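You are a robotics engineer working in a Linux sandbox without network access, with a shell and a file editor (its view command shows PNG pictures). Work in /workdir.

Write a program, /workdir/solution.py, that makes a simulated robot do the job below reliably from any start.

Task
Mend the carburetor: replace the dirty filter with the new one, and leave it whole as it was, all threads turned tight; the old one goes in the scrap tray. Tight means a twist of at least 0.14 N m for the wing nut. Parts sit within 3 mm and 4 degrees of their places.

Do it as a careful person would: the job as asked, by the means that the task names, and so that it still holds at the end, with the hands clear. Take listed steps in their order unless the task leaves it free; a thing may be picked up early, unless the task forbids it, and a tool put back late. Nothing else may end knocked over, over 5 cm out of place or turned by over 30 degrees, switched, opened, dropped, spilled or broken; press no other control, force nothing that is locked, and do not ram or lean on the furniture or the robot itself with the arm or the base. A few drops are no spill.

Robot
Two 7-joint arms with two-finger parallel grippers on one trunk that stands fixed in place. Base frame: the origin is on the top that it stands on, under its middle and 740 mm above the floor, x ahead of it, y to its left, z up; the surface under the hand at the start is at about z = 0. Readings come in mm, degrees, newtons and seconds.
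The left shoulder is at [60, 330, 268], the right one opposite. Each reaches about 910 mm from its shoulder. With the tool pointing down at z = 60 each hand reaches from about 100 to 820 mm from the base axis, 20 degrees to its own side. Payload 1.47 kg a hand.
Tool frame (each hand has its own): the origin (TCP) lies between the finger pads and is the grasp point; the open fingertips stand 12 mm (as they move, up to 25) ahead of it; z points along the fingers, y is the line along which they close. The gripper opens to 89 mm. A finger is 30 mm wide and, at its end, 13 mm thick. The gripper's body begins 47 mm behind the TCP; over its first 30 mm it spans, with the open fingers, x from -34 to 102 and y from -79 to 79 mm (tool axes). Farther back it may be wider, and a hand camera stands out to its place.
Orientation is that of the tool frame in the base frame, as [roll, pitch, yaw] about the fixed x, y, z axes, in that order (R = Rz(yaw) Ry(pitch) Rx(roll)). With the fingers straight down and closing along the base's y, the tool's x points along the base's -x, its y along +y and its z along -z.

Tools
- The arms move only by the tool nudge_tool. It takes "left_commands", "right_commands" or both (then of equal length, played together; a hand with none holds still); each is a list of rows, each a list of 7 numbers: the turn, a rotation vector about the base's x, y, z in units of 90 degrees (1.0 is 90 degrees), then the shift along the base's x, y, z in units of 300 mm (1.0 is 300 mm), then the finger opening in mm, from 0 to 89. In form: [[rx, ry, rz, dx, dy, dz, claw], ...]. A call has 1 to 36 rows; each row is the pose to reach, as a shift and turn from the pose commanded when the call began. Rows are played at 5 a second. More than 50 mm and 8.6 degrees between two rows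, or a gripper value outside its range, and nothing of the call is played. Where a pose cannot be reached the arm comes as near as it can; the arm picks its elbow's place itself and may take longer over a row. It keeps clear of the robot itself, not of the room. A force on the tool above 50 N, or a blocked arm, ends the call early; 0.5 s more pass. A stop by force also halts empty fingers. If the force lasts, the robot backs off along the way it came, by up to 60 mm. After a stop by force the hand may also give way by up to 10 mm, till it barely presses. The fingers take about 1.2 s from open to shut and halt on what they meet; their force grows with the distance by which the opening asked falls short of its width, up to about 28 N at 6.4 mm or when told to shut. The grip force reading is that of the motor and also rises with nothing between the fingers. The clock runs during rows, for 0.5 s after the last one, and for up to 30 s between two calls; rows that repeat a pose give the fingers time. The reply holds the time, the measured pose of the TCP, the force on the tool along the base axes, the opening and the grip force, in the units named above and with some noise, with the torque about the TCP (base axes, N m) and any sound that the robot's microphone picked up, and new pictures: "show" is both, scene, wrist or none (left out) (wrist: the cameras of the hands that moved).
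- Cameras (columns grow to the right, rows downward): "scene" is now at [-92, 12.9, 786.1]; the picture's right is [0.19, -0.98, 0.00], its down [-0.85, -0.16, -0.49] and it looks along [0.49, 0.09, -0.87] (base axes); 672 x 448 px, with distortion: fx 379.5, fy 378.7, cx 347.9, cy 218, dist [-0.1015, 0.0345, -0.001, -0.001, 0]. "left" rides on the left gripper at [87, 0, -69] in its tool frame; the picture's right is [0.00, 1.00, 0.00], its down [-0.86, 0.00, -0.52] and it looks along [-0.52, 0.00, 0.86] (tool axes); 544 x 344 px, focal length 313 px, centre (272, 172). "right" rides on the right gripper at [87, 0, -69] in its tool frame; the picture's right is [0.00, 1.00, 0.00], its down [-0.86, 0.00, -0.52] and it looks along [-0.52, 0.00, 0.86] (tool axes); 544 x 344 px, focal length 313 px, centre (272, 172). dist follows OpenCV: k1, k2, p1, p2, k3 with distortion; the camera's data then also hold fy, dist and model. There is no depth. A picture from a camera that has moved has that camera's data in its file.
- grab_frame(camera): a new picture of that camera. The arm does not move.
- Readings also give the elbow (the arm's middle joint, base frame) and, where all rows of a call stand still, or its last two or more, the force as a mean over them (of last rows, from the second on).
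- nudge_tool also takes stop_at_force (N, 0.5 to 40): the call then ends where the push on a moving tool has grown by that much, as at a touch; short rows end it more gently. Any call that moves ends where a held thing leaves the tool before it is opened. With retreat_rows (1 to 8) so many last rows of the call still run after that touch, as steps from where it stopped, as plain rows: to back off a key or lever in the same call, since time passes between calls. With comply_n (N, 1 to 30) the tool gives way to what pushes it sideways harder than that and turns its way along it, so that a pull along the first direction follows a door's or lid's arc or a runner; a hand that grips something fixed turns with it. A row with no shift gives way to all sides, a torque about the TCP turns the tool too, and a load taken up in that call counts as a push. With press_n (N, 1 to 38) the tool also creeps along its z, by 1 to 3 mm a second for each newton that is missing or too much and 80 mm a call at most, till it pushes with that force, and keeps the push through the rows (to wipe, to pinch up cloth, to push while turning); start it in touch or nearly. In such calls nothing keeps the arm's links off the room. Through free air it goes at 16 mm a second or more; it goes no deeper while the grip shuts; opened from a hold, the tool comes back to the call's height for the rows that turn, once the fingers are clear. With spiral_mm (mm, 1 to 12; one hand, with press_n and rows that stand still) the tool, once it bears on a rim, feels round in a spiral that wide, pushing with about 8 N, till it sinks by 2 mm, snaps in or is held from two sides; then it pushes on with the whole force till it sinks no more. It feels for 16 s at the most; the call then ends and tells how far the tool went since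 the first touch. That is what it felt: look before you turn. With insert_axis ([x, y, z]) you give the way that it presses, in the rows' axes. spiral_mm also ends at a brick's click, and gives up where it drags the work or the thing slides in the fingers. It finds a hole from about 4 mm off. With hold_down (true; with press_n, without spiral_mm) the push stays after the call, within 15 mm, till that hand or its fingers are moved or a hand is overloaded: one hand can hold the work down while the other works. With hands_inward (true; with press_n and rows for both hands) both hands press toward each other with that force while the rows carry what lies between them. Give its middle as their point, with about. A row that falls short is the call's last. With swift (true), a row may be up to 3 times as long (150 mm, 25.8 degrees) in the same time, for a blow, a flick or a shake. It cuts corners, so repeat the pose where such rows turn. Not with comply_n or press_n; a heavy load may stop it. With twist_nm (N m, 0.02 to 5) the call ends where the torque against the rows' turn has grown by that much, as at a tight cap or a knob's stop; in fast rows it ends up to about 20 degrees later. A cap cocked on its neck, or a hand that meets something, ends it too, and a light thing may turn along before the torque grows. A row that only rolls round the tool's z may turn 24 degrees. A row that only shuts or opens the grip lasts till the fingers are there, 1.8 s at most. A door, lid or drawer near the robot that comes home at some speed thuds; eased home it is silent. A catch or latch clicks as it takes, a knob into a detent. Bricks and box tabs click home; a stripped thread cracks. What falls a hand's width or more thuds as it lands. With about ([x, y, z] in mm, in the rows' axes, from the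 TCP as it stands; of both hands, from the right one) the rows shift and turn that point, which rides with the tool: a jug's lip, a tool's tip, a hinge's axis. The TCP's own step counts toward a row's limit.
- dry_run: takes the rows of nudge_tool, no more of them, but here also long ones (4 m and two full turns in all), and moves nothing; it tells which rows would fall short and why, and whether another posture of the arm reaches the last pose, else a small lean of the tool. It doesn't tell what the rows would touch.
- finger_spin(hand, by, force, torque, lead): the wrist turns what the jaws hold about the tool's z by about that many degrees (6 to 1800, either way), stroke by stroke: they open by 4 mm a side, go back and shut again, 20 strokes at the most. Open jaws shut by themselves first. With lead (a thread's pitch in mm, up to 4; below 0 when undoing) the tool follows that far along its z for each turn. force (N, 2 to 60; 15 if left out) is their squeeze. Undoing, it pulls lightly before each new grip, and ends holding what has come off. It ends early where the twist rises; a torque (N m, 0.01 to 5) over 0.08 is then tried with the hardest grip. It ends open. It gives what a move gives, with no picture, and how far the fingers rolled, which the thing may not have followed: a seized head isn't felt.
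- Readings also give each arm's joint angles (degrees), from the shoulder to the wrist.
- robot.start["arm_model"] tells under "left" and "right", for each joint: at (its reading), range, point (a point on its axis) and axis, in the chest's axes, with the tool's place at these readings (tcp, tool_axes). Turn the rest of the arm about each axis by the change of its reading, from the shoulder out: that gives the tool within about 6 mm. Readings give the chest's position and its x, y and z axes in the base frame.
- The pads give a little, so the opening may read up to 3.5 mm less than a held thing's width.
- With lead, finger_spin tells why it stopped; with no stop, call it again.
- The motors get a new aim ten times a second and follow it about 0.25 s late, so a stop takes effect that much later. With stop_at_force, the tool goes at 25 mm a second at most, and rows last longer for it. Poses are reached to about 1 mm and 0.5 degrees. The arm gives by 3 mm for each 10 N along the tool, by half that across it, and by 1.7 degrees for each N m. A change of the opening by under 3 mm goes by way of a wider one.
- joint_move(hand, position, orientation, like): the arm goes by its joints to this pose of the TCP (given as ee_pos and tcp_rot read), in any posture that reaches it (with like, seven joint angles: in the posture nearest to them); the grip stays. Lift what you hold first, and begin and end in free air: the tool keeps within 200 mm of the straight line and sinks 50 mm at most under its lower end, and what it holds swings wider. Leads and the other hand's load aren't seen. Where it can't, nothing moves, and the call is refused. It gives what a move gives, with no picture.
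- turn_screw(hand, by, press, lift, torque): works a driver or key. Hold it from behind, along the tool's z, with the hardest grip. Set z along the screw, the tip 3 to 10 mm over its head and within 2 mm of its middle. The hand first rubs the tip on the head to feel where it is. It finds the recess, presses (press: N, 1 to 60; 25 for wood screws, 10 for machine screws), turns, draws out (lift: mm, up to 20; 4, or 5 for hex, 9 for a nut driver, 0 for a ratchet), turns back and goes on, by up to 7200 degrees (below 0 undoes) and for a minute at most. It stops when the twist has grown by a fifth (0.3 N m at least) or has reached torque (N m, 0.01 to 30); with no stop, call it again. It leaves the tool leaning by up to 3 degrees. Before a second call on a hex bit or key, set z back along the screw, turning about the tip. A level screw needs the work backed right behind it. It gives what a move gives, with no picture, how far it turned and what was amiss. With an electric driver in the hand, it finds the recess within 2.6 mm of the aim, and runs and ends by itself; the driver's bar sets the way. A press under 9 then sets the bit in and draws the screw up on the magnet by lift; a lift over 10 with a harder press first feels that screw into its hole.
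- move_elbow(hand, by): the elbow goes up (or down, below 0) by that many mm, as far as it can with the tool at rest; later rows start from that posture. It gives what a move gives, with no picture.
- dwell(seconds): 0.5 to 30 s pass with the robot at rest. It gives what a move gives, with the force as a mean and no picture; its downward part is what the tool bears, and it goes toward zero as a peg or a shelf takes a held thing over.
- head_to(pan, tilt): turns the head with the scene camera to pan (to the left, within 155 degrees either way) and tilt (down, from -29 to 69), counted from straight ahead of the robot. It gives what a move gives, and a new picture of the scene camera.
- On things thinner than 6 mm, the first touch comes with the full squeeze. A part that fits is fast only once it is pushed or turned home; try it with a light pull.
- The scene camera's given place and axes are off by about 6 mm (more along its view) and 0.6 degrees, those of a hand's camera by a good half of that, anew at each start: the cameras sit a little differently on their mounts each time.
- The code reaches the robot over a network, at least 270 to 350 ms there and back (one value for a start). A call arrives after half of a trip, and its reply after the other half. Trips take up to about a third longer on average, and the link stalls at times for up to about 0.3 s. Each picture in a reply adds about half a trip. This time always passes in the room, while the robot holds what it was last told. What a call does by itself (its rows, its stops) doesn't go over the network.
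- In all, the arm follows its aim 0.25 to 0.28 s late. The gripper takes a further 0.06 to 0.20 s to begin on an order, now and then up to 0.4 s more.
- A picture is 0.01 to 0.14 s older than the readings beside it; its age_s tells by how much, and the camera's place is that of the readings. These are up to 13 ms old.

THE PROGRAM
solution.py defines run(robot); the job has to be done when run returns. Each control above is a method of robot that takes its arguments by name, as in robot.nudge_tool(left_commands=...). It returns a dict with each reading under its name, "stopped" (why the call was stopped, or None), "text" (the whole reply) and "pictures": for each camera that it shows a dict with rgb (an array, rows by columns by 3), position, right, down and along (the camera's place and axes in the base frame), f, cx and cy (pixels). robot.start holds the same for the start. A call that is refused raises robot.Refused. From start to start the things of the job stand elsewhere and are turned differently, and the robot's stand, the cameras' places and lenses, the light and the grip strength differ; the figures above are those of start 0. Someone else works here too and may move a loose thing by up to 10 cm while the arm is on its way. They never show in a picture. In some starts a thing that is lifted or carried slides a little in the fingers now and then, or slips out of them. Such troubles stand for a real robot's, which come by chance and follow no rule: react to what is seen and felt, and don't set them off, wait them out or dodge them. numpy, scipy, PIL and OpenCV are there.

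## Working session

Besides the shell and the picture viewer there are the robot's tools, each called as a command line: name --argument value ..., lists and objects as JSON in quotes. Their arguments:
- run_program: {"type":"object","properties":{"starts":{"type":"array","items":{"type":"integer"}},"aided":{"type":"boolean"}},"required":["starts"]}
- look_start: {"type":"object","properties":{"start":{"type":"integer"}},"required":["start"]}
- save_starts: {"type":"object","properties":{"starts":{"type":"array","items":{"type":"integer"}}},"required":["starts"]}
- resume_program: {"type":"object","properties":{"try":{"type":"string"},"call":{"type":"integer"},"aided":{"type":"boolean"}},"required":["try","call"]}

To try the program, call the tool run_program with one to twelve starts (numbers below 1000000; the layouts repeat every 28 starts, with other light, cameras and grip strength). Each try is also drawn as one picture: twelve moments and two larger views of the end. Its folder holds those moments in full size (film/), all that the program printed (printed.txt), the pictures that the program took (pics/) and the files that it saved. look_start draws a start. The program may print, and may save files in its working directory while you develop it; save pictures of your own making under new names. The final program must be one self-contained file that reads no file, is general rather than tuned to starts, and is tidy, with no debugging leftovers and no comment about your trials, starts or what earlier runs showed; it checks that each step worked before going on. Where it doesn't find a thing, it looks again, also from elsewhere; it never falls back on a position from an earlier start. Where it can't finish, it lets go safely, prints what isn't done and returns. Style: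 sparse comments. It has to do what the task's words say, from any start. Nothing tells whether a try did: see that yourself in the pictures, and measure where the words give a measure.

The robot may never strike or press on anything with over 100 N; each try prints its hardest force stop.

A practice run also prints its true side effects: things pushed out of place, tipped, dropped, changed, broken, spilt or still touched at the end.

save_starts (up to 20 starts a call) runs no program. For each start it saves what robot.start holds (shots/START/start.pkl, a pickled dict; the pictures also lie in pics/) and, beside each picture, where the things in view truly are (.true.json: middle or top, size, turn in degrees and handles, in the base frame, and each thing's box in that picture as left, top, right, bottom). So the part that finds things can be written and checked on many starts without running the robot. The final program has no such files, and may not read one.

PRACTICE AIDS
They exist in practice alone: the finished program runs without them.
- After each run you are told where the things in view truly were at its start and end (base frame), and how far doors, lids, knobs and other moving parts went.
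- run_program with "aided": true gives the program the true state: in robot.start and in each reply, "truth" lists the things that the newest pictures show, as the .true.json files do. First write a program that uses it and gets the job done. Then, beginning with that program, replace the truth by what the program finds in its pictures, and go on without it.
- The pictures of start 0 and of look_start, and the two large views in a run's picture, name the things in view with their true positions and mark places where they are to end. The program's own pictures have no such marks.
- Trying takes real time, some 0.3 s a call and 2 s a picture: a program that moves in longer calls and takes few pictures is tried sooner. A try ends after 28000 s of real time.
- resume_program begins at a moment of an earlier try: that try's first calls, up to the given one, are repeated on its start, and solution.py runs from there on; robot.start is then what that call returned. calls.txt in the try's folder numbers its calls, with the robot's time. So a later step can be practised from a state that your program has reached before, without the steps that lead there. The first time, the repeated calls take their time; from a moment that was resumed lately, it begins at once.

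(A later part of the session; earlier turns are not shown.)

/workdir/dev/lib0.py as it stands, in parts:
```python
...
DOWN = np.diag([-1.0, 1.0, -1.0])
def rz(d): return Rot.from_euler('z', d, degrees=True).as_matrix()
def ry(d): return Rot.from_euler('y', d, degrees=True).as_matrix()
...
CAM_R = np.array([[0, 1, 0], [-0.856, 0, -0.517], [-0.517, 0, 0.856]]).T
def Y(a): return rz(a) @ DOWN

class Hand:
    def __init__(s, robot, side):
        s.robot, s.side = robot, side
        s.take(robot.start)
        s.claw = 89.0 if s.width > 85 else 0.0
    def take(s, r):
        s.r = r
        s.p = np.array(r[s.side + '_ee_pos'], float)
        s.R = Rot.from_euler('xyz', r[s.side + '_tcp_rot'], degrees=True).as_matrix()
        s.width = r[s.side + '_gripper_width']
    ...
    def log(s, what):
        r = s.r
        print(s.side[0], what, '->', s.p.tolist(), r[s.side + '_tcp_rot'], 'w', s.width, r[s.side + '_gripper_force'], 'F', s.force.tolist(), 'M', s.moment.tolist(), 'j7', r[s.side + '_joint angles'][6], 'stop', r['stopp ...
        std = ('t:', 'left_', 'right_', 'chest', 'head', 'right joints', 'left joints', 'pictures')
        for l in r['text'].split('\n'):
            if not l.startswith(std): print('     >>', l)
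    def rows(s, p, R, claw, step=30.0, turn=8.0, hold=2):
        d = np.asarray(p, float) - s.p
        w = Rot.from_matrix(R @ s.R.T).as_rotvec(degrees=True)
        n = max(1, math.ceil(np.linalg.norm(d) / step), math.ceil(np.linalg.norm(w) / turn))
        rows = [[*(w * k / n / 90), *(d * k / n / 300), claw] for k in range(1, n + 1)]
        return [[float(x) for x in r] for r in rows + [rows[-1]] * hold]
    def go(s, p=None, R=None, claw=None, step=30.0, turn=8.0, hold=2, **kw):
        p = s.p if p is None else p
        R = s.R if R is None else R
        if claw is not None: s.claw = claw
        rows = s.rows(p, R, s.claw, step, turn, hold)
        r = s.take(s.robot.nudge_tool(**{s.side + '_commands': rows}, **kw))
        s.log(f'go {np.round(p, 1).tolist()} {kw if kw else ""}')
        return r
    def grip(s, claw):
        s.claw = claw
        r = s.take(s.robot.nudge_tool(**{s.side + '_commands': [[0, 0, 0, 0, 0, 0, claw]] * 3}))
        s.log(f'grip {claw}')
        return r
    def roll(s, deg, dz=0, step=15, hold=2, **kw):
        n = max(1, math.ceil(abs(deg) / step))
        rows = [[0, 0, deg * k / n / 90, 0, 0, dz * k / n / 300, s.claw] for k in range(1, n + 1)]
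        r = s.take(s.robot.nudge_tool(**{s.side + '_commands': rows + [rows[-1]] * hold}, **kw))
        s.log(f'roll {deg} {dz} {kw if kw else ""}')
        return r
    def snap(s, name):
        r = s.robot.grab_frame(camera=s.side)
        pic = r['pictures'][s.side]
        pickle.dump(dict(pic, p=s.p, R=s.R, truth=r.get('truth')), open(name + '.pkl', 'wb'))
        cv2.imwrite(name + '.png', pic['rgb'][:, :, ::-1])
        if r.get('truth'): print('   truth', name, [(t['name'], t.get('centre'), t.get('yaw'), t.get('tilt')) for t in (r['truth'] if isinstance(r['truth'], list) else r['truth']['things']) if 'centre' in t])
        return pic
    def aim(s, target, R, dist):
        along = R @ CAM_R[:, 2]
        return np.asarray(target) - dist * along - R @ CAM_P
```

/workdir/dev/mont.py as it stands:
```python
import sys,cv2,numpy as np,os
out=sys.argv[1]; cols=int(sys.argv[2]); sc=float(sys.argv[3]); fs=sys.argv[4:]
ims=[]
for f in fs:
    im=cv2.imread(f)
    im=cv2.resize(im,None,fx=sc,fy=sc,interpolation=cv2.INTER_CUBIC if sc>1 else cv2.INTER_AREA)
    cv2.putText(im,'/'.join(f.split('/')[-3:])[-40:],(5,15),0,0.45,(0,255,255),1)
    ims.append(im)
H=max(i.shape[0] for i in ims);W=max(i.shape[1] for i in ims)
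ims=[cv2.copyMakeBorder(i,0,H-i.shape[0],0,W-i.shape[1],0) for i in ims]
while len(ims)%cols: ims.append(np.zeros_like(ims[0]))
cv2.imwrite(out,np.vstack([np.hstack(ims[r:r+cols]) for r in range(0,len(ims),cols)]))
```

run_program --starts '[1]' --aided true

```text
start 1: the program ran to its end; ended at 79 s after 49 calls; force stops 0; side effects: none; picture: runs/006_start1/film.png
truly, at the start (base frame, mm): new filter middle [249.0, -228.0, 25.0], turned -10.0 degrees; air cleaner top middle [300.0, 30.0, 159.0], turned 90.0 degrees; wing nut middle [300.0, 30.0, 184.0], turned 90.0 degrees; dirty filter middle [300.0, 30.0, 123.0], turned 90.0 degrees; air scrap top [280.0, 310.0, 4.0], turned 90.0 degrees
truly, at the end (base frame, mm): new filter middle [249.0, -228.0, 25.0], turned -10.0 degrees; air cleaner top middle [300.0, 30.0, 159.0], turned 90.0 degrees; wing nut middle [300.0, 30.0, 184.0], turned 90.0 degrees; dirty filter middle [300.0, 30.0, 123.0], turned 90.0 degrees; air scrap top [280.0, 310.0, 4.0], turned 90.0 degrees; scrap tray middle [280.0, 310.0, 18.0], turned 90.0 degrees
  0.1  0.1] 9.6
     dwell [ 0.8  1.2 -1.4] [-0.2  0.1  0.1] 10.9
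go [300, 30, 220] hold 0 [ 0.2  1.7 -1.2] [-0.2  0.1  0.1] 12.2
     dwell [ 0.2  1.5 -1. ] [-0.2  0.1  0.1] 13.6
     dwell [ 0.2  1.5 -1.1] [-0.2  0.1  0.1] 14.9
     dwell [ 0.2  1.5 -1.1] [-0.2  0.1  0.1] 16.2
go [300, 30, 220] hold 0 [ 0.2  1.5 -1.1] [-0.2  0.1  0.1] 17.3
     dwell [ 0.2  1.5 -1.1] [-0.2  0.1  0.1] 18.6
go [300.5, 30, 220] hold 0 [ 1.   0.2 -1.2] [-0.2  0.1  0.1] 19.7
     dwell [ 0.9  0.3 -1.2] [-0.2  0.1  0.1] 21.1
go [301, 30, 220] hold 0 [-0.1 -0.8  0. ] [-0.2  0.1  0.1] 22.1
     dwell [-0.1 -0.7  0. ] [-0.2  0.1  0.1] 23.4
go [301, 30.5, 220] hold 0 [ 0.1 -0.1  0. ] [-0.2  0.1  0.1] 24.5
     dwell [ 0.5  0.1 -0.4] [-0.2  0.1  0.1] 25.8
go [301, 31, 220] hold 0 [ 0.6  0.9 -0.4] [-0.2  0.1  0.1] 26.9
     dwell [ 0.7  0.8 -0.4] [-0.2  0.1  0.1] 28.3
go [300, 30, 220] hold 0 [ 0.6  0.7 -0.5] [-0.2  0.1  0.1] 29.3
     dwell [ 0.7  0.8 -0.5] [-0.2  0.1  0.1] 30.6
go [300, 30, 220] hold 2 [ 0.7  0.4 -0.4] [-0.  -0.2 -0.1] 32.9
     dwell [ 0.7  0.4 -0.4] [-0.  -0.2 -0.2] 34.2
     dwell [ 0.7  0.4 -0.4] [-0.  -0.2 -0.2] 35.6
go [300, 30, 220] hold 2 [-0.2  0.9 -0.5] [-0.18 -0.13  0.1 ] 38.4
     dwell [-0.2  0.9 -0.5] [-0.18 -0.13  0.2 ] 39.8
     dwell [-0.2  0.9 -0.5] [-0.18 -0.13  0.2 ] 41.1
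go [300, 30, 220] hold 2 [ 0.5  0.4 -0.1] [ 0.   0.2 -0.1] 43.4
     dwell [ 0.4  0.5 -0.1] [-0.   0.2 -0. ] 44.7
     dwell [ 0.5  0.5 -0.1] [-0.   0.2 -0. ] 46.0
go [300, 30, 220] hold 2 [ 1.3 -0.9 -0.1] [ 0.08 -0.12  0.1 ] 48.9
     dwell [ 1.3 -0.9 -0.1] [ 0.08 -0.12  0.1 ] 50.2
     dwell [ 1.3 -0.9 -0.1] [ 0.08 -0.12  0.1 ] 51.6
go [300, 30, 320] hold 2 [ 0.1 -1.1 -1.1] [ 0.08 -0.12  0.1 ] 53.6
     dwell [ 0.  -1.1 -1.4] [ 0.08 -0.12  0.1 ] 54.9
     dwell [ 0.  -1.1 -1.3] [ 0.08 -0.12  0.1 ] 56.4
go [300, 30, 220] hold 2 [ 0.4  0.  -0.4] [ 0.08 -0.12  0.1 ] 59.7
     dwell [ 0.4  0.  -0.3] [ 0.08 -0.12  0.1 ] 61.0
     dwell [ 0.4  0.  -0.3] [ 0.08 -0.12  0.1 ] 62.4
go [400, -130, 260] hold 2 [ 0.6  1.8 -0.5] [ 0.08 -0.12  0.1 ] 65.0
     dwell [ 0.5  2.  -0.5] [ 0.08 -0.12  0.1 ] 66.4
     dwell [ 0.5  2.  -0.5] [ 0.08 -0.12  0.1 ] 67.7
go [300, 30, 260] hold 2 [0.2 0.4 0.1] [ 0.08 -0.12  0.1 ] 70.3
     dwell [0.3 0.2 0.1] [ 0.08 -0.12  0.1 ] 71.7
     dwell [0.3 0.2 0.1] [ 0.08 -0.12  0.1 ] 73.1
go [300, 30, 220] hold 2 [-0.5 -0.1  0.8] [ 0.08 -0.12  0.1 ] 75.9
     dwell [-0.5  0.   0.8] [ 0.08 -0.12  0.1 ] 77.2
     dwell [-0.5  0.   0.8] [ 0.08 -0.12  0.1 ] 78.6
```

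```bash
cd /workdir; python3 - <<'EOF'
s=open('dev/lib0.py').read()
s=s.replace("""        s.claw = 89.0 if s.width > 85 else 0.0
""","""        s.claw = 89.0 if s.width > 85 else 0.0
        s.sync()
    def sync(s):
        s.cp, s.cR = s.p.copy(), s.R.copy()
""")
s=s.replace("""        d = np.asarray(p, float) - s.p
        w = Rot.from_matrix(R @ s.R.T).as_rotvec(degrees=True)
""","""        d = np.asarray(p, float) - s.cp
        w = Rot.from_matrix(R @ s.cR.T).as_rotvec(degrees=True)
""")
s=s.replace("""        p = s.p if p is None else p
        R = s.R if R is None else R
""","""        p = s.cp if p is None else np.asarray(p, float)
        R = s.cR if R is None else R
""")
s=s.replace("""        s.log(f'go {np.round""","""        s.cp, s.cR = p, R
        if r['stopped'] or 'press_n' in kw or 'comply_n' in kw: s.sync()
        s.log(f'go {np.round""")
s=s.replace("""        s.log(f'roll {deg}""","""        s.cp, s.cR = s.cp + [0, 0, dz], rz(deg) @ s.cR
        if r['stopped'] or 'press_n' in kw or 'comply_n' in kw: s.sync()
        s.log(f'roll {deg}""")
s=s.replace("'F', s.force.tolist(),","'F', r.get(s.side + '_mean force', s.force.tolist()),")
s=s.replace("""    def rows(s,""","""    def truth(s, name):
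        for t in s.r.get('truth') or []:
            if t['name'] == name: return t
    def rows(s,""")
open('dev/lib0.py','w').write(s)
EOF
cat dev/lib0.py > solution.py; cat >> solution.py <<'EOF'

def run(robot):
    L, h = Hand(robot, 'left'), Hand(robot, 'right')
    c = np.array([300., 30., 0.])
    L.go([330, 380, 450], DOWN)
    h.go([300, 30, 260], Y(-90), claw=50)
    for e in (0.01, 0.03, 0.1, 0.2, 0.3, 0.4, 0.5, 0.7, 1.0):
        for k in range(2):
            h.go(h.cp + [e, 0, 0], hold=0)
    h.go([300, 30, 202], Y(-90))
    h.roll(-180, step=22)
    for k in range(26):
        h.grip(0)
        h.roll(180, 0.5, step=20 if k else 6)
        print('NUT', k, h.truth('wing nut'))
        z = h.cp.copy()
        h.go(z + [0, 0, 2.0], hold=3)
        f = h.r['right_mean force'][2]
        if abs(f) < 1.5:
            h.go(z + [0, 0, 4.0], hold=3)
            f = h.r['right_mean force'][2]
            if abs(f) < 1.5: break
        h.go(z)
        h.grip(50)
        h.roll(-180, step=22, hold=1)
    h.snap('c0')
    h.go(h.cp + [0, 0, 20]); h.snap('c1')
    h.go(h.cp + [0, 0, 40]); h.snap('c2')
EOF
```

```text
(no output)
```

run_program --starts '[1]' --aided true

```text
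start 1: the program ran to its end; ended at 213 s after 104 calls; force stops 0; side effects: air nut is still touched; picture: runs/007_start1/film.png
truly, at the start (base frame, mm): new filter middle [249.0, -228.0, 25.0], turned -10.0 degrees; air cleaner top middle [300.0, 30.0, 159.0], turned 90.0 degrees; wing nut middle [300.0, 30.0, 184.0], turned 90.0 degrees; dirty filter middle [300.0, 30.0, 123.0], turned 90.0 degrees; air scrap top [280.0, 310.0, 4.0], turned 90.0 degrees
truly, at the end (base frame, mm): new filter middle [249.0, -228.0, 25.0], turned -10.0 degrees; air cleaner top middle [300.0, 30.0, 159.0], turned 90.0 degrees; wing nut middle [299.0, 30.0, 257.0], turned -107.0 degrees; dirty filter middle [300.0, 30.0, 123.0], turned 90.0 degrees; air scrap top [280.0, 310.0, 4.0], turned 90.0 degrees; scrap tray middle [280.0, 310.0, 18.0], turned 90.0 degrees
, 30.0, 191.0], 'size': [38.0, 14.0, 19.0], 'yaw': 73.0, 'tilt': 0, 'foot_top_z': [182.0, 201.0]}
r go [300.0, 30.0, 210.0]  -> [300.0, 29.7, 207.9] [-179.7, 0.1, 90.2] w 15.7 27.8 F [-1.99, -2.07, -2.69] M [-0.01, 0.13, -0.07] j7 -36.5 stop None t 193.0
r go [300.0, 30.0, 208.0]  -> [300.0, 29.7, 207.9] [-179.9, 0.2, 90.3] w 15.7 27.6 F [-1.81, -3.33, 0.42] M [-0.07, 0.13, -0.04] j7 -36.3 stop None t 194.5
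r grip 50 -> [300.1, 30.8, 207.8] [-179.9, 0.2, 89.8] w 49.7 0.1 F [0.05, -0.36, -0.05] M [0.02, 0.0, -0.02] j7 -35.7 stop None t 196.5
r roll -180 0  -> [299.4, 30.4, 207.7] [179.8, 0.0, -90.2] w 49.7 0.1 F [0.4, 0.5, 1.0] M [-0.01, 0.0, 0.0] j7 142.7 stop None t 199.4
r grip 0 -> [299.9, 30.5, 207.7] [179.9, 0.0, -90.1] w 15.6 28.4 F [1.39, 0.13, -0.08] M [0.02, -0.03, -0.02] j7 142.7 stop None t 201.6
r roll 180 0.5  -> [300.1, 30.1, 207.8] [-179.8, 0.3, 90.0] w 15.6 27.7 F [-0.73, -3.17, 0.79] M [-0.05, -0.02, -0.01] j7 -36.1 stop None t 204.7
NUT 12 {'name': 'wing nut', 'centre': [300.0, 30.0, 192.0], 'size': [38.0, 14.0, 19.0], 'yaw': -107.0, 'tilt': 0, 'foot_top_z': [182.0, 201.0]}
r go [300.0, 30.0, 210.5]  -> [299.9, 31.1, 210.6] [-179.8, 0.2, 89.8] w 15.6 27.9 F [0.11, -0.62, -0.27] M [0.02, -0.02, 0.01] j7 -35.9 stop None t 206.4
r go [300.0, 30.0, 212.5]  -> [299.9, 30.8, 212.2] [-179.8, 0.2, 89.8] w 15.6 27.8 F [-0.11, -0.11, -0.25] M [0.01, -0.02, -0.02] j7 -35.9 stop None t 208.0
   truth c0 [('new filter', [249.0, -228.0, 25.0], -10.0, 0), ('air cleaner top', [300.0, 30.0, 159.0], 90.0, 0), ('wing nut', [300.0, 31.0, 196.0], -107.0, 0), ('dirty filter', [300.0, 30.0, 123.0], 90.0, 0), ('scrap tray', [280.0, 310.0, 18.0], 90.0, 0)]
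r go [300.0, 30.0, 232.5]  -> [299.0, 31.6, 231.8] [-179.9, 0.1, 89.8] w 15.6 28.2 F [-0.25, -0.26, -0.11] M [0.03, 0.02, 0.01] j7 -36.2 stop None t 210.0
   truth c1 [('new filter', [249.0, -228.0, 25.0], -10.0, 0), ('air cleaner top', [300.0, 30.0, 159.0], 90.0, 0), ('wing nut', [299.0, 32.0, 215.0], -107.0, 0), ('dirty filter', [300.0, 30.0, 123.0], 90.0, 0), ('scrap tray', [280.0, 310.0, 18.0], 90.0, 0)]
r go [300.0, 30.0, 272.5]  -> [298.7, 30.1, 273.7] [-179.9, 0.0, 89.8] w 15.6 28.7 F [-0.47, 0.11, 0.32] M [-0.01, 0.01, 0.0] j7 -36.8 stop None t 212.2
   truth c2 [('new filter', [249.0, -228.0, 25.0], -10.0, 0), ('air cleaner top', [300.0, 30.0, 159.0], 90.0, 0), ('wing nut', [299.0, 30.0, 257.0], -107.0, 0), ('dirty filter', [300.0, 30.0, 123.0], 90.0, 0), ('scrap tray', [280.0, 310.0, 18.0], 90.0, 0)]
```

```bash
cd /workdir; cut -c1-200 runs/007_start1/printed.txt | head -48 | sed 's/stop None//'; grep NUT runs/007_start1/printed.txt | sed "s/'name.*centre'//; s/'size.*'yaw//"; grep -A1 NUT runs/007_start1/printed.txt | grep go | cut -c1-150;  D=runs/007_start1; python3 dev/mont.py dev/v.png 2 1.5 $D/c1.png $D/c2.png
```

```text
l go [330.0, 380.0, 450.0]  -> [328.9, 379.2, 450.3] [-180.0, 0.0, 180.0] w 88.6 0.0 F [-0.11, 0.29, 0.07] M [-0.02, -0.01, -0.03] j7 -151.6  t 2.4
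r go [300.0, 30.0, 260.0]  -> [300.6, 30.9, 258.8] [-179.9, 0.1, 89.9] w 49.8 0.1 F [-0.17, 0.44, -0.1] M [-0.01, 0.0, 0.01] j7 -36.3  t 6.0
r go [300.0, 30.0, 260.0]  -> [300.6, 30.9, 259.0] [180.0, 0.1, 89.9] w 49.8 0.1 F [-0.08, 0.18, -0.14] M [0.0, -0.02, 0.02] j7 -36.3  t 7.0
r go [300.0, 30.0, 260.0]  -> [300.6, 30.9, 259.0] [180.0, 0.1, 89.9] w 49.8 0.1 F [0.15, -0.17, -0.44] M [0.0, 0.0, 0.0] j7 -36.3  t 8.1
r go [300.0, 30.0, 260.0]  -> [300.6, 30.9, 258.9] [180.0, 0.1, 89.9] w 49.8 0.0 F [-0.09, -0.21, -0.21] M [0.01, -0.02, 0.02] j7 -36.3  t 9.1
r go [300.1, 30.0, 260.0]  -> [300.6, 30.9, 258.9] [180.0, 0.1, 89.9] w 49.8 0.1 F [0.07, -0.28, 0.29] M [-0.04, 0.02, 0.0] j7 -36.3  t 10.2
r go [300.2, 30.0, 260.0]  -> [301.9, 30.6, 258.8] [-179.9, 0.1, 89.9] w 49.8 0.0 F [0.0, 0.0, 0.3] M [-0.02, 0.0, 0.03] j7 -36.4  t 11.2
r go [300.3, 30.0, 260.0]  -> [301.8, 30.7, 258.8] [180.0, 0.1, 89.9] w 49.8 0.1 F [0.5, 0.6, 0.5] M [0.02, 0.02, -0.01] j7 -36.4  t 12.3
r go [300.5, 30.0, 260.0]  -> [300.6, 30.6, 258.7] [180.0, 0.1, 89.9] w 49.8 0.0 F [-0.1, 0.2, -0.3] M [-0.04, 0.0, 0.0] j7 -36.3  t 13.4
r go [300.7, 30.0, 260.0]  -> [300.6, 30.8, 259.7] [180.0, 0.1, 89.9] w 49.8 0.0 F [-1.0, -0.3, -0.2] M [-0.01, -0.01, 0.0] j7 -36.3  t 14.4
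r go [301.0, 30.0, 260.0]  -> [300.6, 30.8, 259.6] [180.0, 0.1, 89.9] w 49.8 0.1 F [0.0, 0.4, 0.4] M [0.01, 0.03, 0.01] j7 -36.3  t 15.5
r go [301.3, 30.0, 260.0]  -> [301.7, 30.6, 259.6] [-179.9, 0.1, 89.9] w 49.8 0.1 F [-0.1, -0.6, -0.5] M [0.0, -0.01, -0.02] j7 -36.4  t 16.5
r go [301.7, 30.0, 260.0]  -> [302.2, 29.6, 260.7] [180.0, 0.1, 89.9] w 49.8 0.0 F [0.5, 0.4, 0.7] M [-0.02, -0.02, 0.0] j7 -36.5  t 17.6
r go [302.1, 30.0, 260.0]  -> [302.9, 29.9, 259.3] [-179.9, 0.1, 89.9] w 49.8 0.0 F [0.8, -0.3, -0.8] M [0.0, -0.01, -0.02] j7 -36.6  t 18.7
r go [302.6, 30.0, 260.0]  -> [302.7, 30.4, 260.1] [180.0, 0.1, 89.9] w 49.8 0.1 F [-0.2, 0.8, 0.0] M [0.0, 0.02, 0.0] j7 -36.5  t 19.7
r go [303.1, 30.0, 260.0]  -> [302.8, 30.0, 260.0] [180.0, 0.1, 89.9] w 49.8 0.1 F [-1.3, -0.7, -0.1] M [0.0, 0.0, 0.0] j7 -36.6  t 20.8
r go [303.8, 30.0, 260.0]  -> [303.8, 30.1, 259.9] [-179.9, 0.1, 89.9] w 49.8 0.0 F [0.4, -0.3, 0.2] M [-0.01, 0.0, 0.01] j7 -36.6  t 21.8
r go [304.5, 30.0, 260.0]  -> [303.7, 30.1, 259.9] [180.0, 0.1, 89.9] w 49.8 0.0 F [0.1, 0.0, -0.2] M [-0.01, -0.01, 0.0] j7 -36.6  t 22.9
r go [305.5, 30.0, 260.0]  -> [305.1, 30.0, 259.9] [-179.9, 0.1, 89.9] w 49.8 0.1 F [0.2, -0.8, -0.2] M [0.03, -0.02, 0.0] j7 -36.7  t 23.9
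r go [306.5, 30.0, 260.0]  -> [306.5, 30.2, 259.8] [-179.9, 0.1, 89.9] w 49.8 0.0 F [0.2, 0.1, 1.3] M [0.0, 0.02, -0.01] j7 -36.8  t 25.0
r go [300.0, 30.0, 202.0]  -> [301.1, 29.9, 201.9] [-179.9, 0.1, 89.9] w 49.8 0.0 F [-0.17, 0.15, -0.28] M [0.01, 0.01, 0.0] j7 -35.6  t 26.7
r roll -180 0  -> [299.5, 30.1, 201.6] [-179.9, 0.1, -90.2] w 49.8 0.0 F [-0.1, 0.33, 0.18] M [-0.03, 0.03, -0.01] j7 143.4  t 29.7
r grip 0 -> [300.0, 30.1, 201.4] [-179.8, 0.1, -90.2] w 14.5 27.6 F [1.18, 0.17, 0.26] M [0.0, 0.0, 0.0] j7 143.4  t 31.9
r roll 180 0.5  -> [299.9, 29.3, 202.2] [-180.0, 0.1, 89.9] w 15.5 28.1 F [0.52, -2.87, 0.3] M [-0.06, 0.0, -0.02] j7 -35.6  t 39.2
NUT 0 {'name': 'wing nut', 'centre': [300.0, 30.0, 184.0], 'size': [38.0, 14.0, 19.0], 'yaw': -110.0, 'tilt': 0, 'foot_top_z': [175.0, 194.0]}
r go [300.0, 30.0, 204.5]  -> [299.9, 29.3, 202.2] [-179.9, 0.1, 89.9] w 15.5 28.1 F [1.79, -2.25, -1.97] M [-0.03, 0.03, 0.01] j7 -35.6  t 40.9
r go [300.0, 30.0, 202.5]  -> [299.9, 29.4, 202.2] [-179.9, 0.2, 89.9] w 15.5 27.7 F [-1.04, -3.8, 0.51] M [-0.09, 0.04, -0.03] j7 -35.7  t 42.3
r grip 50 -> [299.9, 29.3, 202.2] [-179.9, 0.1, 89.9] w 49.7 0.1 F [-0.27, -0.35, 0.12] M [-0.03, -0.05, 0.02] j7 -35.7  t 45.2
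r roll -180 0  -> [299.6, 31.4, 201.3] [-179.8, 0.2, -90.2] w 49.7 0.0 F [0.6, 0.0, -0.7] M [0.02, 0.02, 0.0] j7 143.5  t 48.0
r grip 0 -> [300.0, 31.3, 201.3] [-179.8, 0.2, -90.2] w 15.8 28.3 F [1.07, 0.05, -0.03] M [0.04, -0.01, -0.05] j7 143.4  t 50.3
r roll 180 0.5  -> [300.2, 28.7, 202.1] [-179.7, 0.2, 90.1] w 15.8 28.3 F [-2.6, -4.56, 0.51] M [-0.1, -0.07, -0.03] j7 -36.1  t 53.3
NUT 1 {'name': 'wing nut', 'centre': [300.0, 30.0, 185.0], 'size': [38.0, 14.0, 19.0], 'yaw': 71.0, 'tilt': 0, 'foot_top_z': [176.0, 195.0]}
r go [300.0, 30.0, 205.0]  -> [300.2, 28.7, 202.1] [-179.7, 0.2, 90.1] w 15.8 27.6 F [-1.83, -3.16, -3.03] M [-0.07, -0.05, -0.02] j7 -36.2  t 55.0
r go [300.0, 30.0, 203.0]  -> [300.2, 28.7, 202.1] [-179.7, 0.2, 90.1] w 15.8 27.6 F [-0.67, -3.3, -1.7] M [-0.11, -0.01, -0.03] j7 -36.2  t 56.5
r grip 50 -> [300.5, 30.7, 203.9] [179.8, 0.2, 90.1] w 49.7 0.1 F [-0.25, -0.54, -0.28] M [0.01, -0.01, 0.03] j7 -35.6  t 58.6
r roll -180 0  -> [299.6, 30.1, 202.1] [-179.9, -0.1, -90.2] w 49.7 0.0 F [-0.4, 0.0, -0.3] M [-0.01, 0.02, -0.03] j7 143.4  t 61.4
r grip 0 -> [299.8, 30.1, 202.1] [-179.9, -0.1, -90.1] w 15.5 28.6 F [1.01, 0.13, 0.02] M [0.03, -0.02, -0.01] j7 143.3  t 63.7
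r roll 180 0.5  -> [299.8, 30.0, 202.6] [-179.9, -0.1, 90.0] w 15.5 27.9 F [0.47, 0.62, -1.52] M [0.03, -0.03, 0.05] j7 -36.1  t 66.7
NUT 2 {'name': 'wing nut', 'centre': [300.0, 30.0, 186.0], 'size': [38.0, 14.0, 19.0], 'yaw': -109.0, 'tilt': 0, 'foot_top_z': [176.0, 195.0]}
r go [300.0, 30.0, 205.5]  -> [299.8, 30.0, 202.7] [-179.9, -0.1, 90.0] w 15.5 27.8 F [1.29, 2.26, -6.03] M [0.05, -0.06, 0.03] j7 -36.0  t 68.4
r go [300.0, 30.0, 203.5]  -> [299.8, 30.0, 202.6] [180.0, -0.2, 89.8] w 15.5 28.4 F [2.98, 0.89, -3.29] M [0.06, 0.02, 0.0] j7 -35.9  t 69.8
r grip 50 -> [299.4, 30.1, 203.5] [180.0, -0.2, 89.8] w 49.5 0.1 F [0.07, -0.03, -0.71] M [-0.03, -0.01, -0.02] j7 -35.8  t 71.9
r roll -180 0  -> [300.4, 30.5, 203.9] [-179.9, -0.1, -90.3] w 49.5 0.0 F [0.0, -0.7, -0.5] M [-0.01, 0.03, 0.01] j7 143.4  t 74.7
r grip 0 -> [300.0, 30.5, 203.8] [180.0, -0.1, -90.1] w 15.6 27.7 F [-0.81, -0.24, -0.05] M [-0.01, 0.03, -0.01] j7 143.3  t 77.0
r roll 180 0.5  -> [300.3, 29.5, 204.4] [-179.9, 0.2, 90.1] w 15.6 27.7 F [-1.64, -2.71, 0.99] M [-0.05, 0.03, -0.02] j7 -36.0  t 80.1
NUT 3 {'name': 'wing nut', 'centre': [300.0, 30.0, 186.0], 'size': [38.0, 14.0, 19.0], 'yaw': 71.0, 'tilt': 0, 'foot_top_z': [177.0, 196.0]}
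r go [300.0, 30.0, 206.0]  -> [300.2, 29.5, 204.4] [-179.9, 0.3, 89.9] w 15.6 27.5 F [-0.46, -2.32, -3.79] M [-0.01, -0.04, 0.02] j7 -35.8  t 81.8
r go [300.0, 30.0, 204.0]  -> [300.2, 29.5, 204.4] [-179.9, 0.2, 89.8] w 15.6 27.7 F [0.48, -3.97, -0.1] M [-0.08, 0.06, 0.0] j7 -35.7  t 83.2
NUT 0 {: [300.0, 30.0, 184.0], ': -110.0, 'tilt': 0, 'foot_top_z': [175.0, 194.0]}
NUT 1 {: [300.0, 30.0, 185.0], ': 71.0, 'tilt': 0, 'foot_top_z': [176.0, 195.0]}
NUT 2 {: [300.0, 30.0, 186.0], ': -109.0, 'tilt': 0, 'foot_top_z': [176.0, 195.0]}
NUT 3 {: [300.0, 30.0, 186.0], ': 71.0, 'tilt': 0, 'foot_top_z': [177.0, 196.0]}
NUT 4 {: [300.0, 30.0, 187.0], ': -109.0, 'tilt': 0, 'foot_top_z': [177.0, 196.0]}
NUT 5 {: [300.0, 30.0, 188.0], ': 71.0, 'tilt': 0, 'foot_top_z': [178.0, 197.0]}
NUT 6 {: [300.0, 30.0, 188.0], ': -108.0, 'tilt': 0, 'foot_top_z': [179.0, 198.0]}
NUT 7 {: [300.0, 30.0, 189.0], ': 72.0, 'tilt': 0, 'foot_top_z': [179.0, 198.0]}
NUT 8 {: [300.0, 30.0, 189.0], ': -108.0, 'tilt': 0, 'foot_top_z': [180.0, 199.0]}
NUT 9 {: [300.0, 30.0, 190.0], ': 72.0, 'tilt': 0, 'foot_top_z': [181.0, 200.0]}
NUT 10 {: [300.0, 30.0, 191.0], ': -107.0, 'tilt': 0, 'foot_top_z': [181.0, 200.0]}
NUT 11 {: [300.0, 30.0, 191.0], ': 73.0, 'tilt': 0, 'foot_top_z': [182.0, 201.0]}
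NUT 12 {: [300.0, 30.0, 192.0], ': -107.0, 'tilt': 0, 'foot_top_z': [182.0, 201.0]}
r go [300.0, 30.0, 204.5]  -> [299.9, 29.3, 202.2] [-179.9, 0.1, 89.9] w 15.5 28.1 F [1.79, -2.25, -1.97] M [-0.03, 0.03, 0.01] j7 -35.6 stop None t 4
r go [300.0, 30.0, 205.0]  -> [300.2, 28.7, 202.1] [-179.7, 0.2, 90.1] w 15.8 27.6 F [-1.83, -3.16, -3.03] M [-0.07, -0.05, -0.02] j7 -36.2 stop None 
r go [300.0, 30.0, 205.5]  -> [299.8, 30.0, 202.7] [-179.9, -0.1, 90.0] w 15.5 27.8 F [1.29, 2.26, -6.03] M [0.05, -0.06, 0.03] j7 -36.0 stop None t 6
r go [300.0, 30.0, 206.0]  -> [300.2, 29.5, 204.4] [-179.9, 0.3, 89.9] w 15.6 27.5 F [-0.46, -2.32, -3.79] M [-0.01, -0.04, 0.02] j7 -35.8 stop None t
r go [300.0, 30.0, 206.5]  -> [299.9, 28.9, 203.9] [-179.9, 0.1, 89.9] w 15.7 28.0 F [0.45, -2.52, -3.76] M [-0.1, -0.03, 0.01] j7 -36.0 stop None t 9
r go [300.0, 30.0, 207.0]  -> [299.9, 30.5, 204.6] [179.9, 0.1, 90.1] w 15.6 27.6 F [1.86, 2.25, -4.72] M [0.08, -0.08, -0.05] j7 -35.9 stop None t 10
r go [300.0, 30.0, 207.5]  -> [299.9, 29.7, 205.5] [-180.0, 0.2, 90.2] w 15.8 27.7 F [0.9, 1.06, -4.76] M [-0.01, 0.02, 0.01] j7 -36.1 stop None t 122
r go [300.0, 30.0, 208.0]  -> [299.9, 29.5, 205.6] [-180.0, 0.1, 89.8] w 15.5 27.6 F [2.53, -0.77, -3.61] M [-0.04, 0.0, -0.01] j7 -35.9 stop None t 1
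r go [300.0, 30.0, 208.5]  -> [300.0, 29.5, 206.1] [-179.9, 0.3, 90.1] w 15.5 28.2 F [1.07, 0.98, -5.03] M [0.01, -0.02, -0.01] j7 -36.1 stop None t 1
r go [300.0, 30.0, 209.0]  -> [300.1, 29.9, 207.2] [-179.9, 0.1, 90.3] w 15.4 27.5 F [-0.51, -2.62, -1.3] M [-0.09, -0.07, 0.01] j7 -36.4 stop None t 
r go [300.0, 30.0, 209.5]  -> [300.0, 29.6, 207.7] [180.0, 0.2, 90.0] w 15.7 28.4 F [1.28, -2.33, -3.48] M [-0.06, -0.07, 0.0] j7 -36.1 stop None t 17
r go [300.0, 30.0, 210.0]  -> [300.0, 29.7, 207.9] [-179.7, 0.1, 90.2] w 15.7 27.8 F [-1.99, -2.07, -2.69] M [-0.01, 0.13, -0.07] j7 -36.5 stop None t
r go [300.0, 30.0, 210.5]  -> [299.9, 31.1, 210.6] [-179.8, 0.2, 89.8] w 15.6 27.9 F [0.11, -0.62, -0.27] M [0.02, -0.02, 0.01] j7 -35.9 stop None t 2
```

View /workdir/dev/v.png

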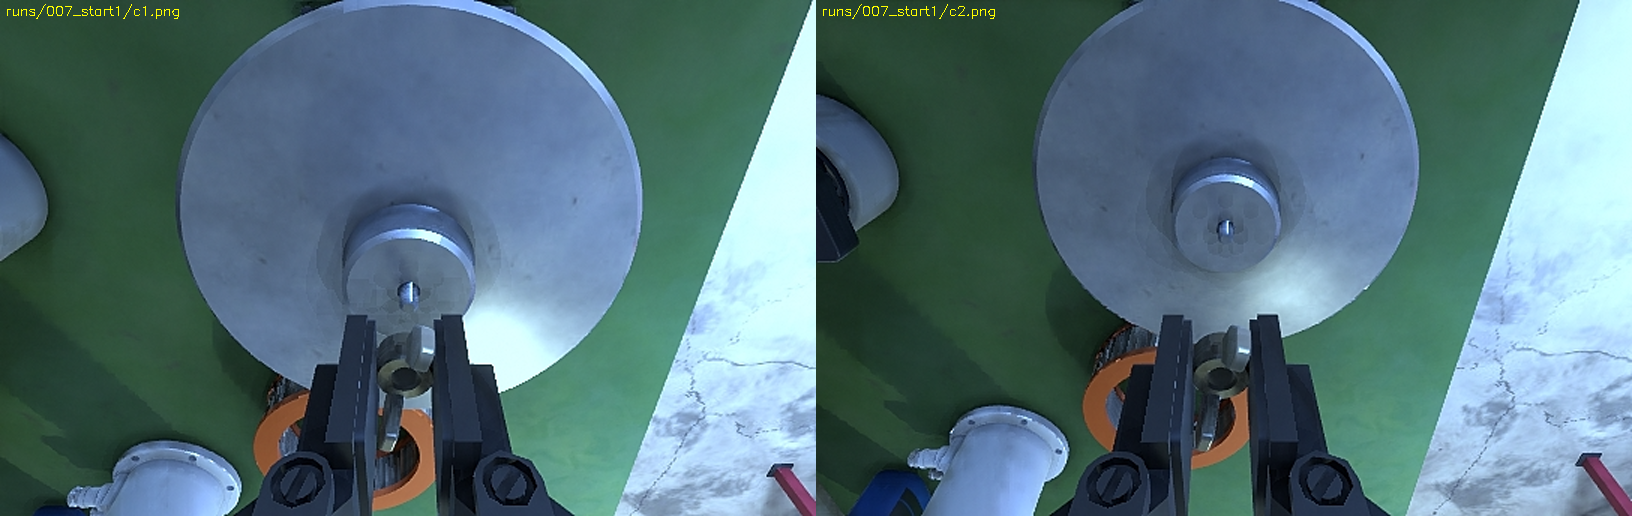

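```bash
cd /workdir; cat > dev/ortho.py <<'EOF'
import pickle,cv2,numpy as np,sys
def project(pic,P):
    P=np.asarray(P,float)-pic['position']
    z=P@pic['along']; x=P@pic['right']/z; y=P@pic['down']/z
    if 'dist' in pic:
        k1,k2,p1,p2,k3=pic['dist']; r2=x*x+y*y; g=1+k1*r2+k2*r2*r2+k3*r2**3
        x,y=x*g+2*p1*x*y+p2*(r2+2*x*x),y*g+p1*(r2+2*y*y)+2*p2*x*y
    return np.stack([pic['cx']+pic['f']*x,pic['cy']+pic.get('fy',pic['f'])*y],-1)
if __name__=='__main__':
    ims=[]
    for i in (1,9,26,27):
        pic=pickle.load(open(f'shots/{i}/start.pkl','rb'))['pictures']['scene']
        xs=np.arange(600,-350,-1.6); ys=np.arange(800,-650,-1.6)
        X,Yy=np.meshgrid(xs,ys,indexing='ij')
        uv=project(pic,np.stack([X,Yy,0*X],-1)).astype(np.float32)
        im=cv2.remap(pic['rgb'],uv[...,0],uv[...,1],cv2.INTER_LINEAR)[:,:,::-1].copy()
        im=(255*(im/255.)**0.7).astype(np.uint8)
        for x in range(-300,601,100):
            r=int((600-x)/1.6); cv2.line(im,(0,r),(im.shape[1],r),(0,255,255),1); cv2.putText(im,str(x),(0,r-2),0,0.4,(0,0,255))
        for y in range(-600,801,100):
            c=int((800-y)/1.6); cv2.line(im,(c,0),(c,im.shape[0]),(0,255,255),1); cv2.putText(im,str(y),(c+2,12),0,0.4,(0,0,255))
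        ims.append(im)
    cv2.imwrite('dev/v.png',np.vstack([np.hstack(ims[:2]),np.hstack(ims[2:])]))
EOF
python3 dev/ortho.py
```

```text
(no output)
```

View /workdir/dev/v.png

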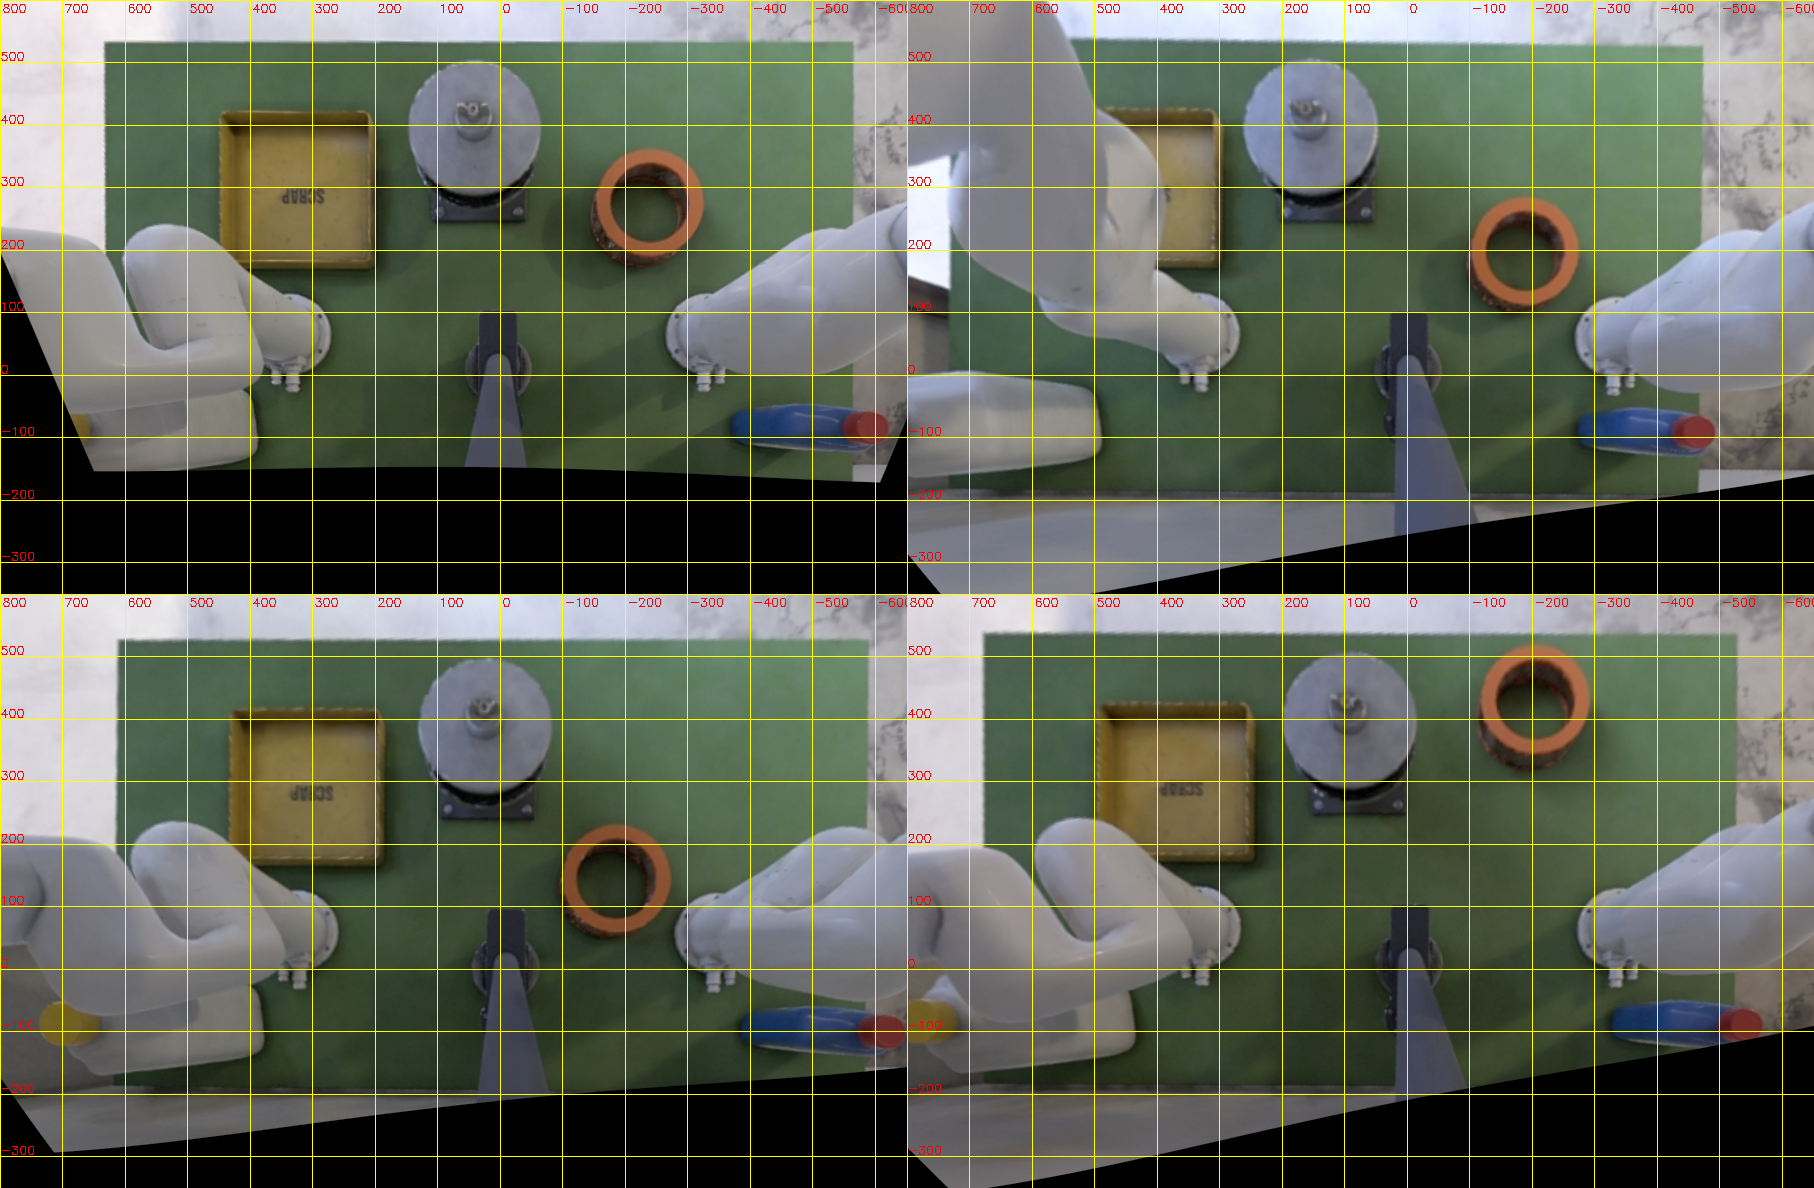

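```bash
cd /workdir; cat dev/lib0.py > solution.py; cat >> solution.py <<'EOF'

def run(robot):
    L, h = Hand(robot, 'left'), Hand(robot, 'right')
    h.go([420, -130, 270], Y(-90))
    h.go([420, -130, 40], Y(-90))
    h.snap('d0')
    h.go([420, -130, 20], Y(-90), step=2, stop_at_force=3)
    h.grip(40)
    h.snap('d1')
    h.go([420, -130, 80], Y(-90)); h.snap('d2')
    h.go([420, -130, 260], Y(-90), claw=70)
    h.go([300, 30, 260], Y(0))
    h.go([300, 30, 183], Y(0))
    h.snap('d3')
    h.grip(0)
    h.snap('d4')
    h.go([300, 30, 200], step=4)
    h.go([300, 30, 260], step=10)
    h.snap('d5')
    h.go([300, -30, 400])
    R = rz(-90) @ ry(-75) @ DOWN
    R = Y(0)
    for ang in (30, 60, 75):
        R = rz(-20) @ rz(-90) @ ry(-ang) @ DOWN
        p = L.aim([300, -30, 370], R, 300)
        print(ang, p, robot.dry_run(left_commands=L.rows(p, R, 89))['text'])
    for a in (250, 270, 290):
        R = rz(a) @ ry(-80) @ DOWN
        p = L.aim([300, -30, 370], R, 300)
        print(a, p, robot.dry_run(left_commands=L.rows(p, R, 89))['text'])
    for a in (70, 90, 110):
        R = rz(a) @ ry(100) @ DOWN
        p = L.aim([300, -30, 370], R, 300)
        print(a, p, R @ CAM_R[:, 2], robot.dry_run(left_commands=L.rows(p, R, 89))['text'])
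    h.go([330, -250, 400])
    L.go([300, 30, 300], Y(0)); L.snap('d6')
    L.go([300, 30, 230], Y(0)); L.snap('d7')
    L.go([300, 130, 260], Y(0)); L.snap('d8')
EOF
```

```text
(no output)
```

resume_program --try "007_start1" --call 104 --aided true

```text
start 1: the program ran to its end; ended at 256 s after 34 calls; force stops 0; side effects: air lid is still touched; picture: runs/008_start1/film.png
truly, at the start (base frame, mm): new filter middle [249.0, -228.0, 25.0], turned -10.0 degrees; air cleaner top middle [300.0, 30.0, 159.0], turned 90.0 degrees; wing nut middle [300.0, 30.0, 184.0], turned 90.0 degrees; dirty filter middle [300.0, 30.0, 123.0], turned 90.0 degrees; air scrap top [280.0, 310.0, 4.0], turned 90.0 degrees
truly, at the end (base frame, mm): new filter middle [249.0, -228.0, 25.0], turned -10.0 degrees; air cleaner top middle [331.0, -250.0, 374.0], turned 90.0 degrees; wing nut middle [422.0, -129.0, 10.0], turned -106.0 degrees; dirty filter middle [300.0, 30.0, 123.0], turned 90.0 degrees; air scrap top [280.0, 310.0, 4.0], turned 90.0 degrees; scrap tray middle [280.0, 310.0, 18.0], turned 90.0 degrees
oint 2, 7 at its end (1 is at the shoulder); short by 10.0 mm and 6.0 degrees; another posture of the arm reaches the last pose)
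270 [300.         166.77233691 335.54571979] left hand would fall short: row 11, 12, 13, 14, 15, 16, 17 (row 11: joint 2, 7 at its end (1 is at the shoulder); short by 11.0 mm and 5.0 degrees; another posture of the arm reaches the last pose)
290 [232.69989713 154.90551297 335.54571979] left hand would fall short: row 10, 11, 12, 13, 14, 15 (row 10: joint 2, 7 at its end (1 is at the shoulder); short by 12.0 mm and 5.0 degrees; another posture of the arm reaches the last pose)
70 [367.30010287 154.90551297 404.45428021] [-0.31902666 -0.87651854 -0.36050277] every row is in reach
90 [300.         166.77233691 404.45428021] [-2.07116889e-16 -9.32771544e-01 -3.60502768e-01] every row is in reach
110 [232.69989713 154.90551297 404.45428021] [ 0.31902666 -0.87651854 -0.36050277] left hand would fall short: row 16, 17, 18, 19, 20 (row 16: the arm would meet the robot's body; short by 3.0 mm and 2.0 degrees; another posture of the arm reaches the last pose)
r go [330.0, -250.0, 400.0]  -> [330.0, -249.9, 399.2] [179.9, 0.1, -179.9] w 43.4 27.5 F [0.0, -0.54, -2.04] M [0.0, -0.02, -0.01] j7 -157.3 stop None t 246.9
l go [300.0, 30.0, 300.0]  -> [301.6, 31.0, 300.5] [-180.0, 0.0, 180.0] w 88.6 0.2 F [0.0, -0.48, 0.13] M [0.02, -0.02, 0.03] j7 -122.4 stop None t 250.7
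   truth d6 [('new filter', [249.0, -228.0, 25.0], -10.0, 0), ('air cleaner top', [331.0, -250.0, 374.0], 90.0, 0), ('wing nut', [422.0, -129.0, 10.0], -106.0, 0), ('dirty filter', [300.0, 30.0, 123.0], 90.0, 0), ('scrap tray', [280.0, 310.0, 18.0], 90.0, 0)]
l go [300.0, 30.0, 230.0]  -> [301.2, 32.9, 230.2] [-180.0, 0.0, 180.0] w 88.6 0.2 F [0.27, -0.06, -0.47] M [0.01, -0.01, 0.03] j7 -122.9 stop None t 253.1
   truth d7 [('new filter', [249.0, -228.0, 25.0], -10.0, 0), ('air cleaner top', [331.0, -250.0, 374.0], 90.0, 0), ('wing nut', [422.0, -129.0, 10.0], -106.0, 0), ('dirty filter', [300.0, 30.0, 123.0], 90.0, 0), ('scrap tray', [280.0, 310.0, 18.0], 90.0, 0)]
l go [300.0, 130.0, 260.0]  -> [300.5, 130.8, 259.3] [-180.0, 0.0, 180.0] w 88.6 0.0 F [0.1, 0.53, 0.21] M [0.04, -0.01, -0.03] j7 -126.3 stop None t 255.7
   truth d8 [('new filter', [249.0, -228.0, 25.0], -10.0, 0), ('air cleaner top', [331.0, -250.0, 374.0], 90.0, 0), ('wing nut', [422.0, -129.0, 10.0], -106.0, 0), ('dirty filter', [300.0, 30.0, 123.0], 90.0, 0), ('scrap tray', [280.0, 310.0, 18.0], 90.0, 0)]
```

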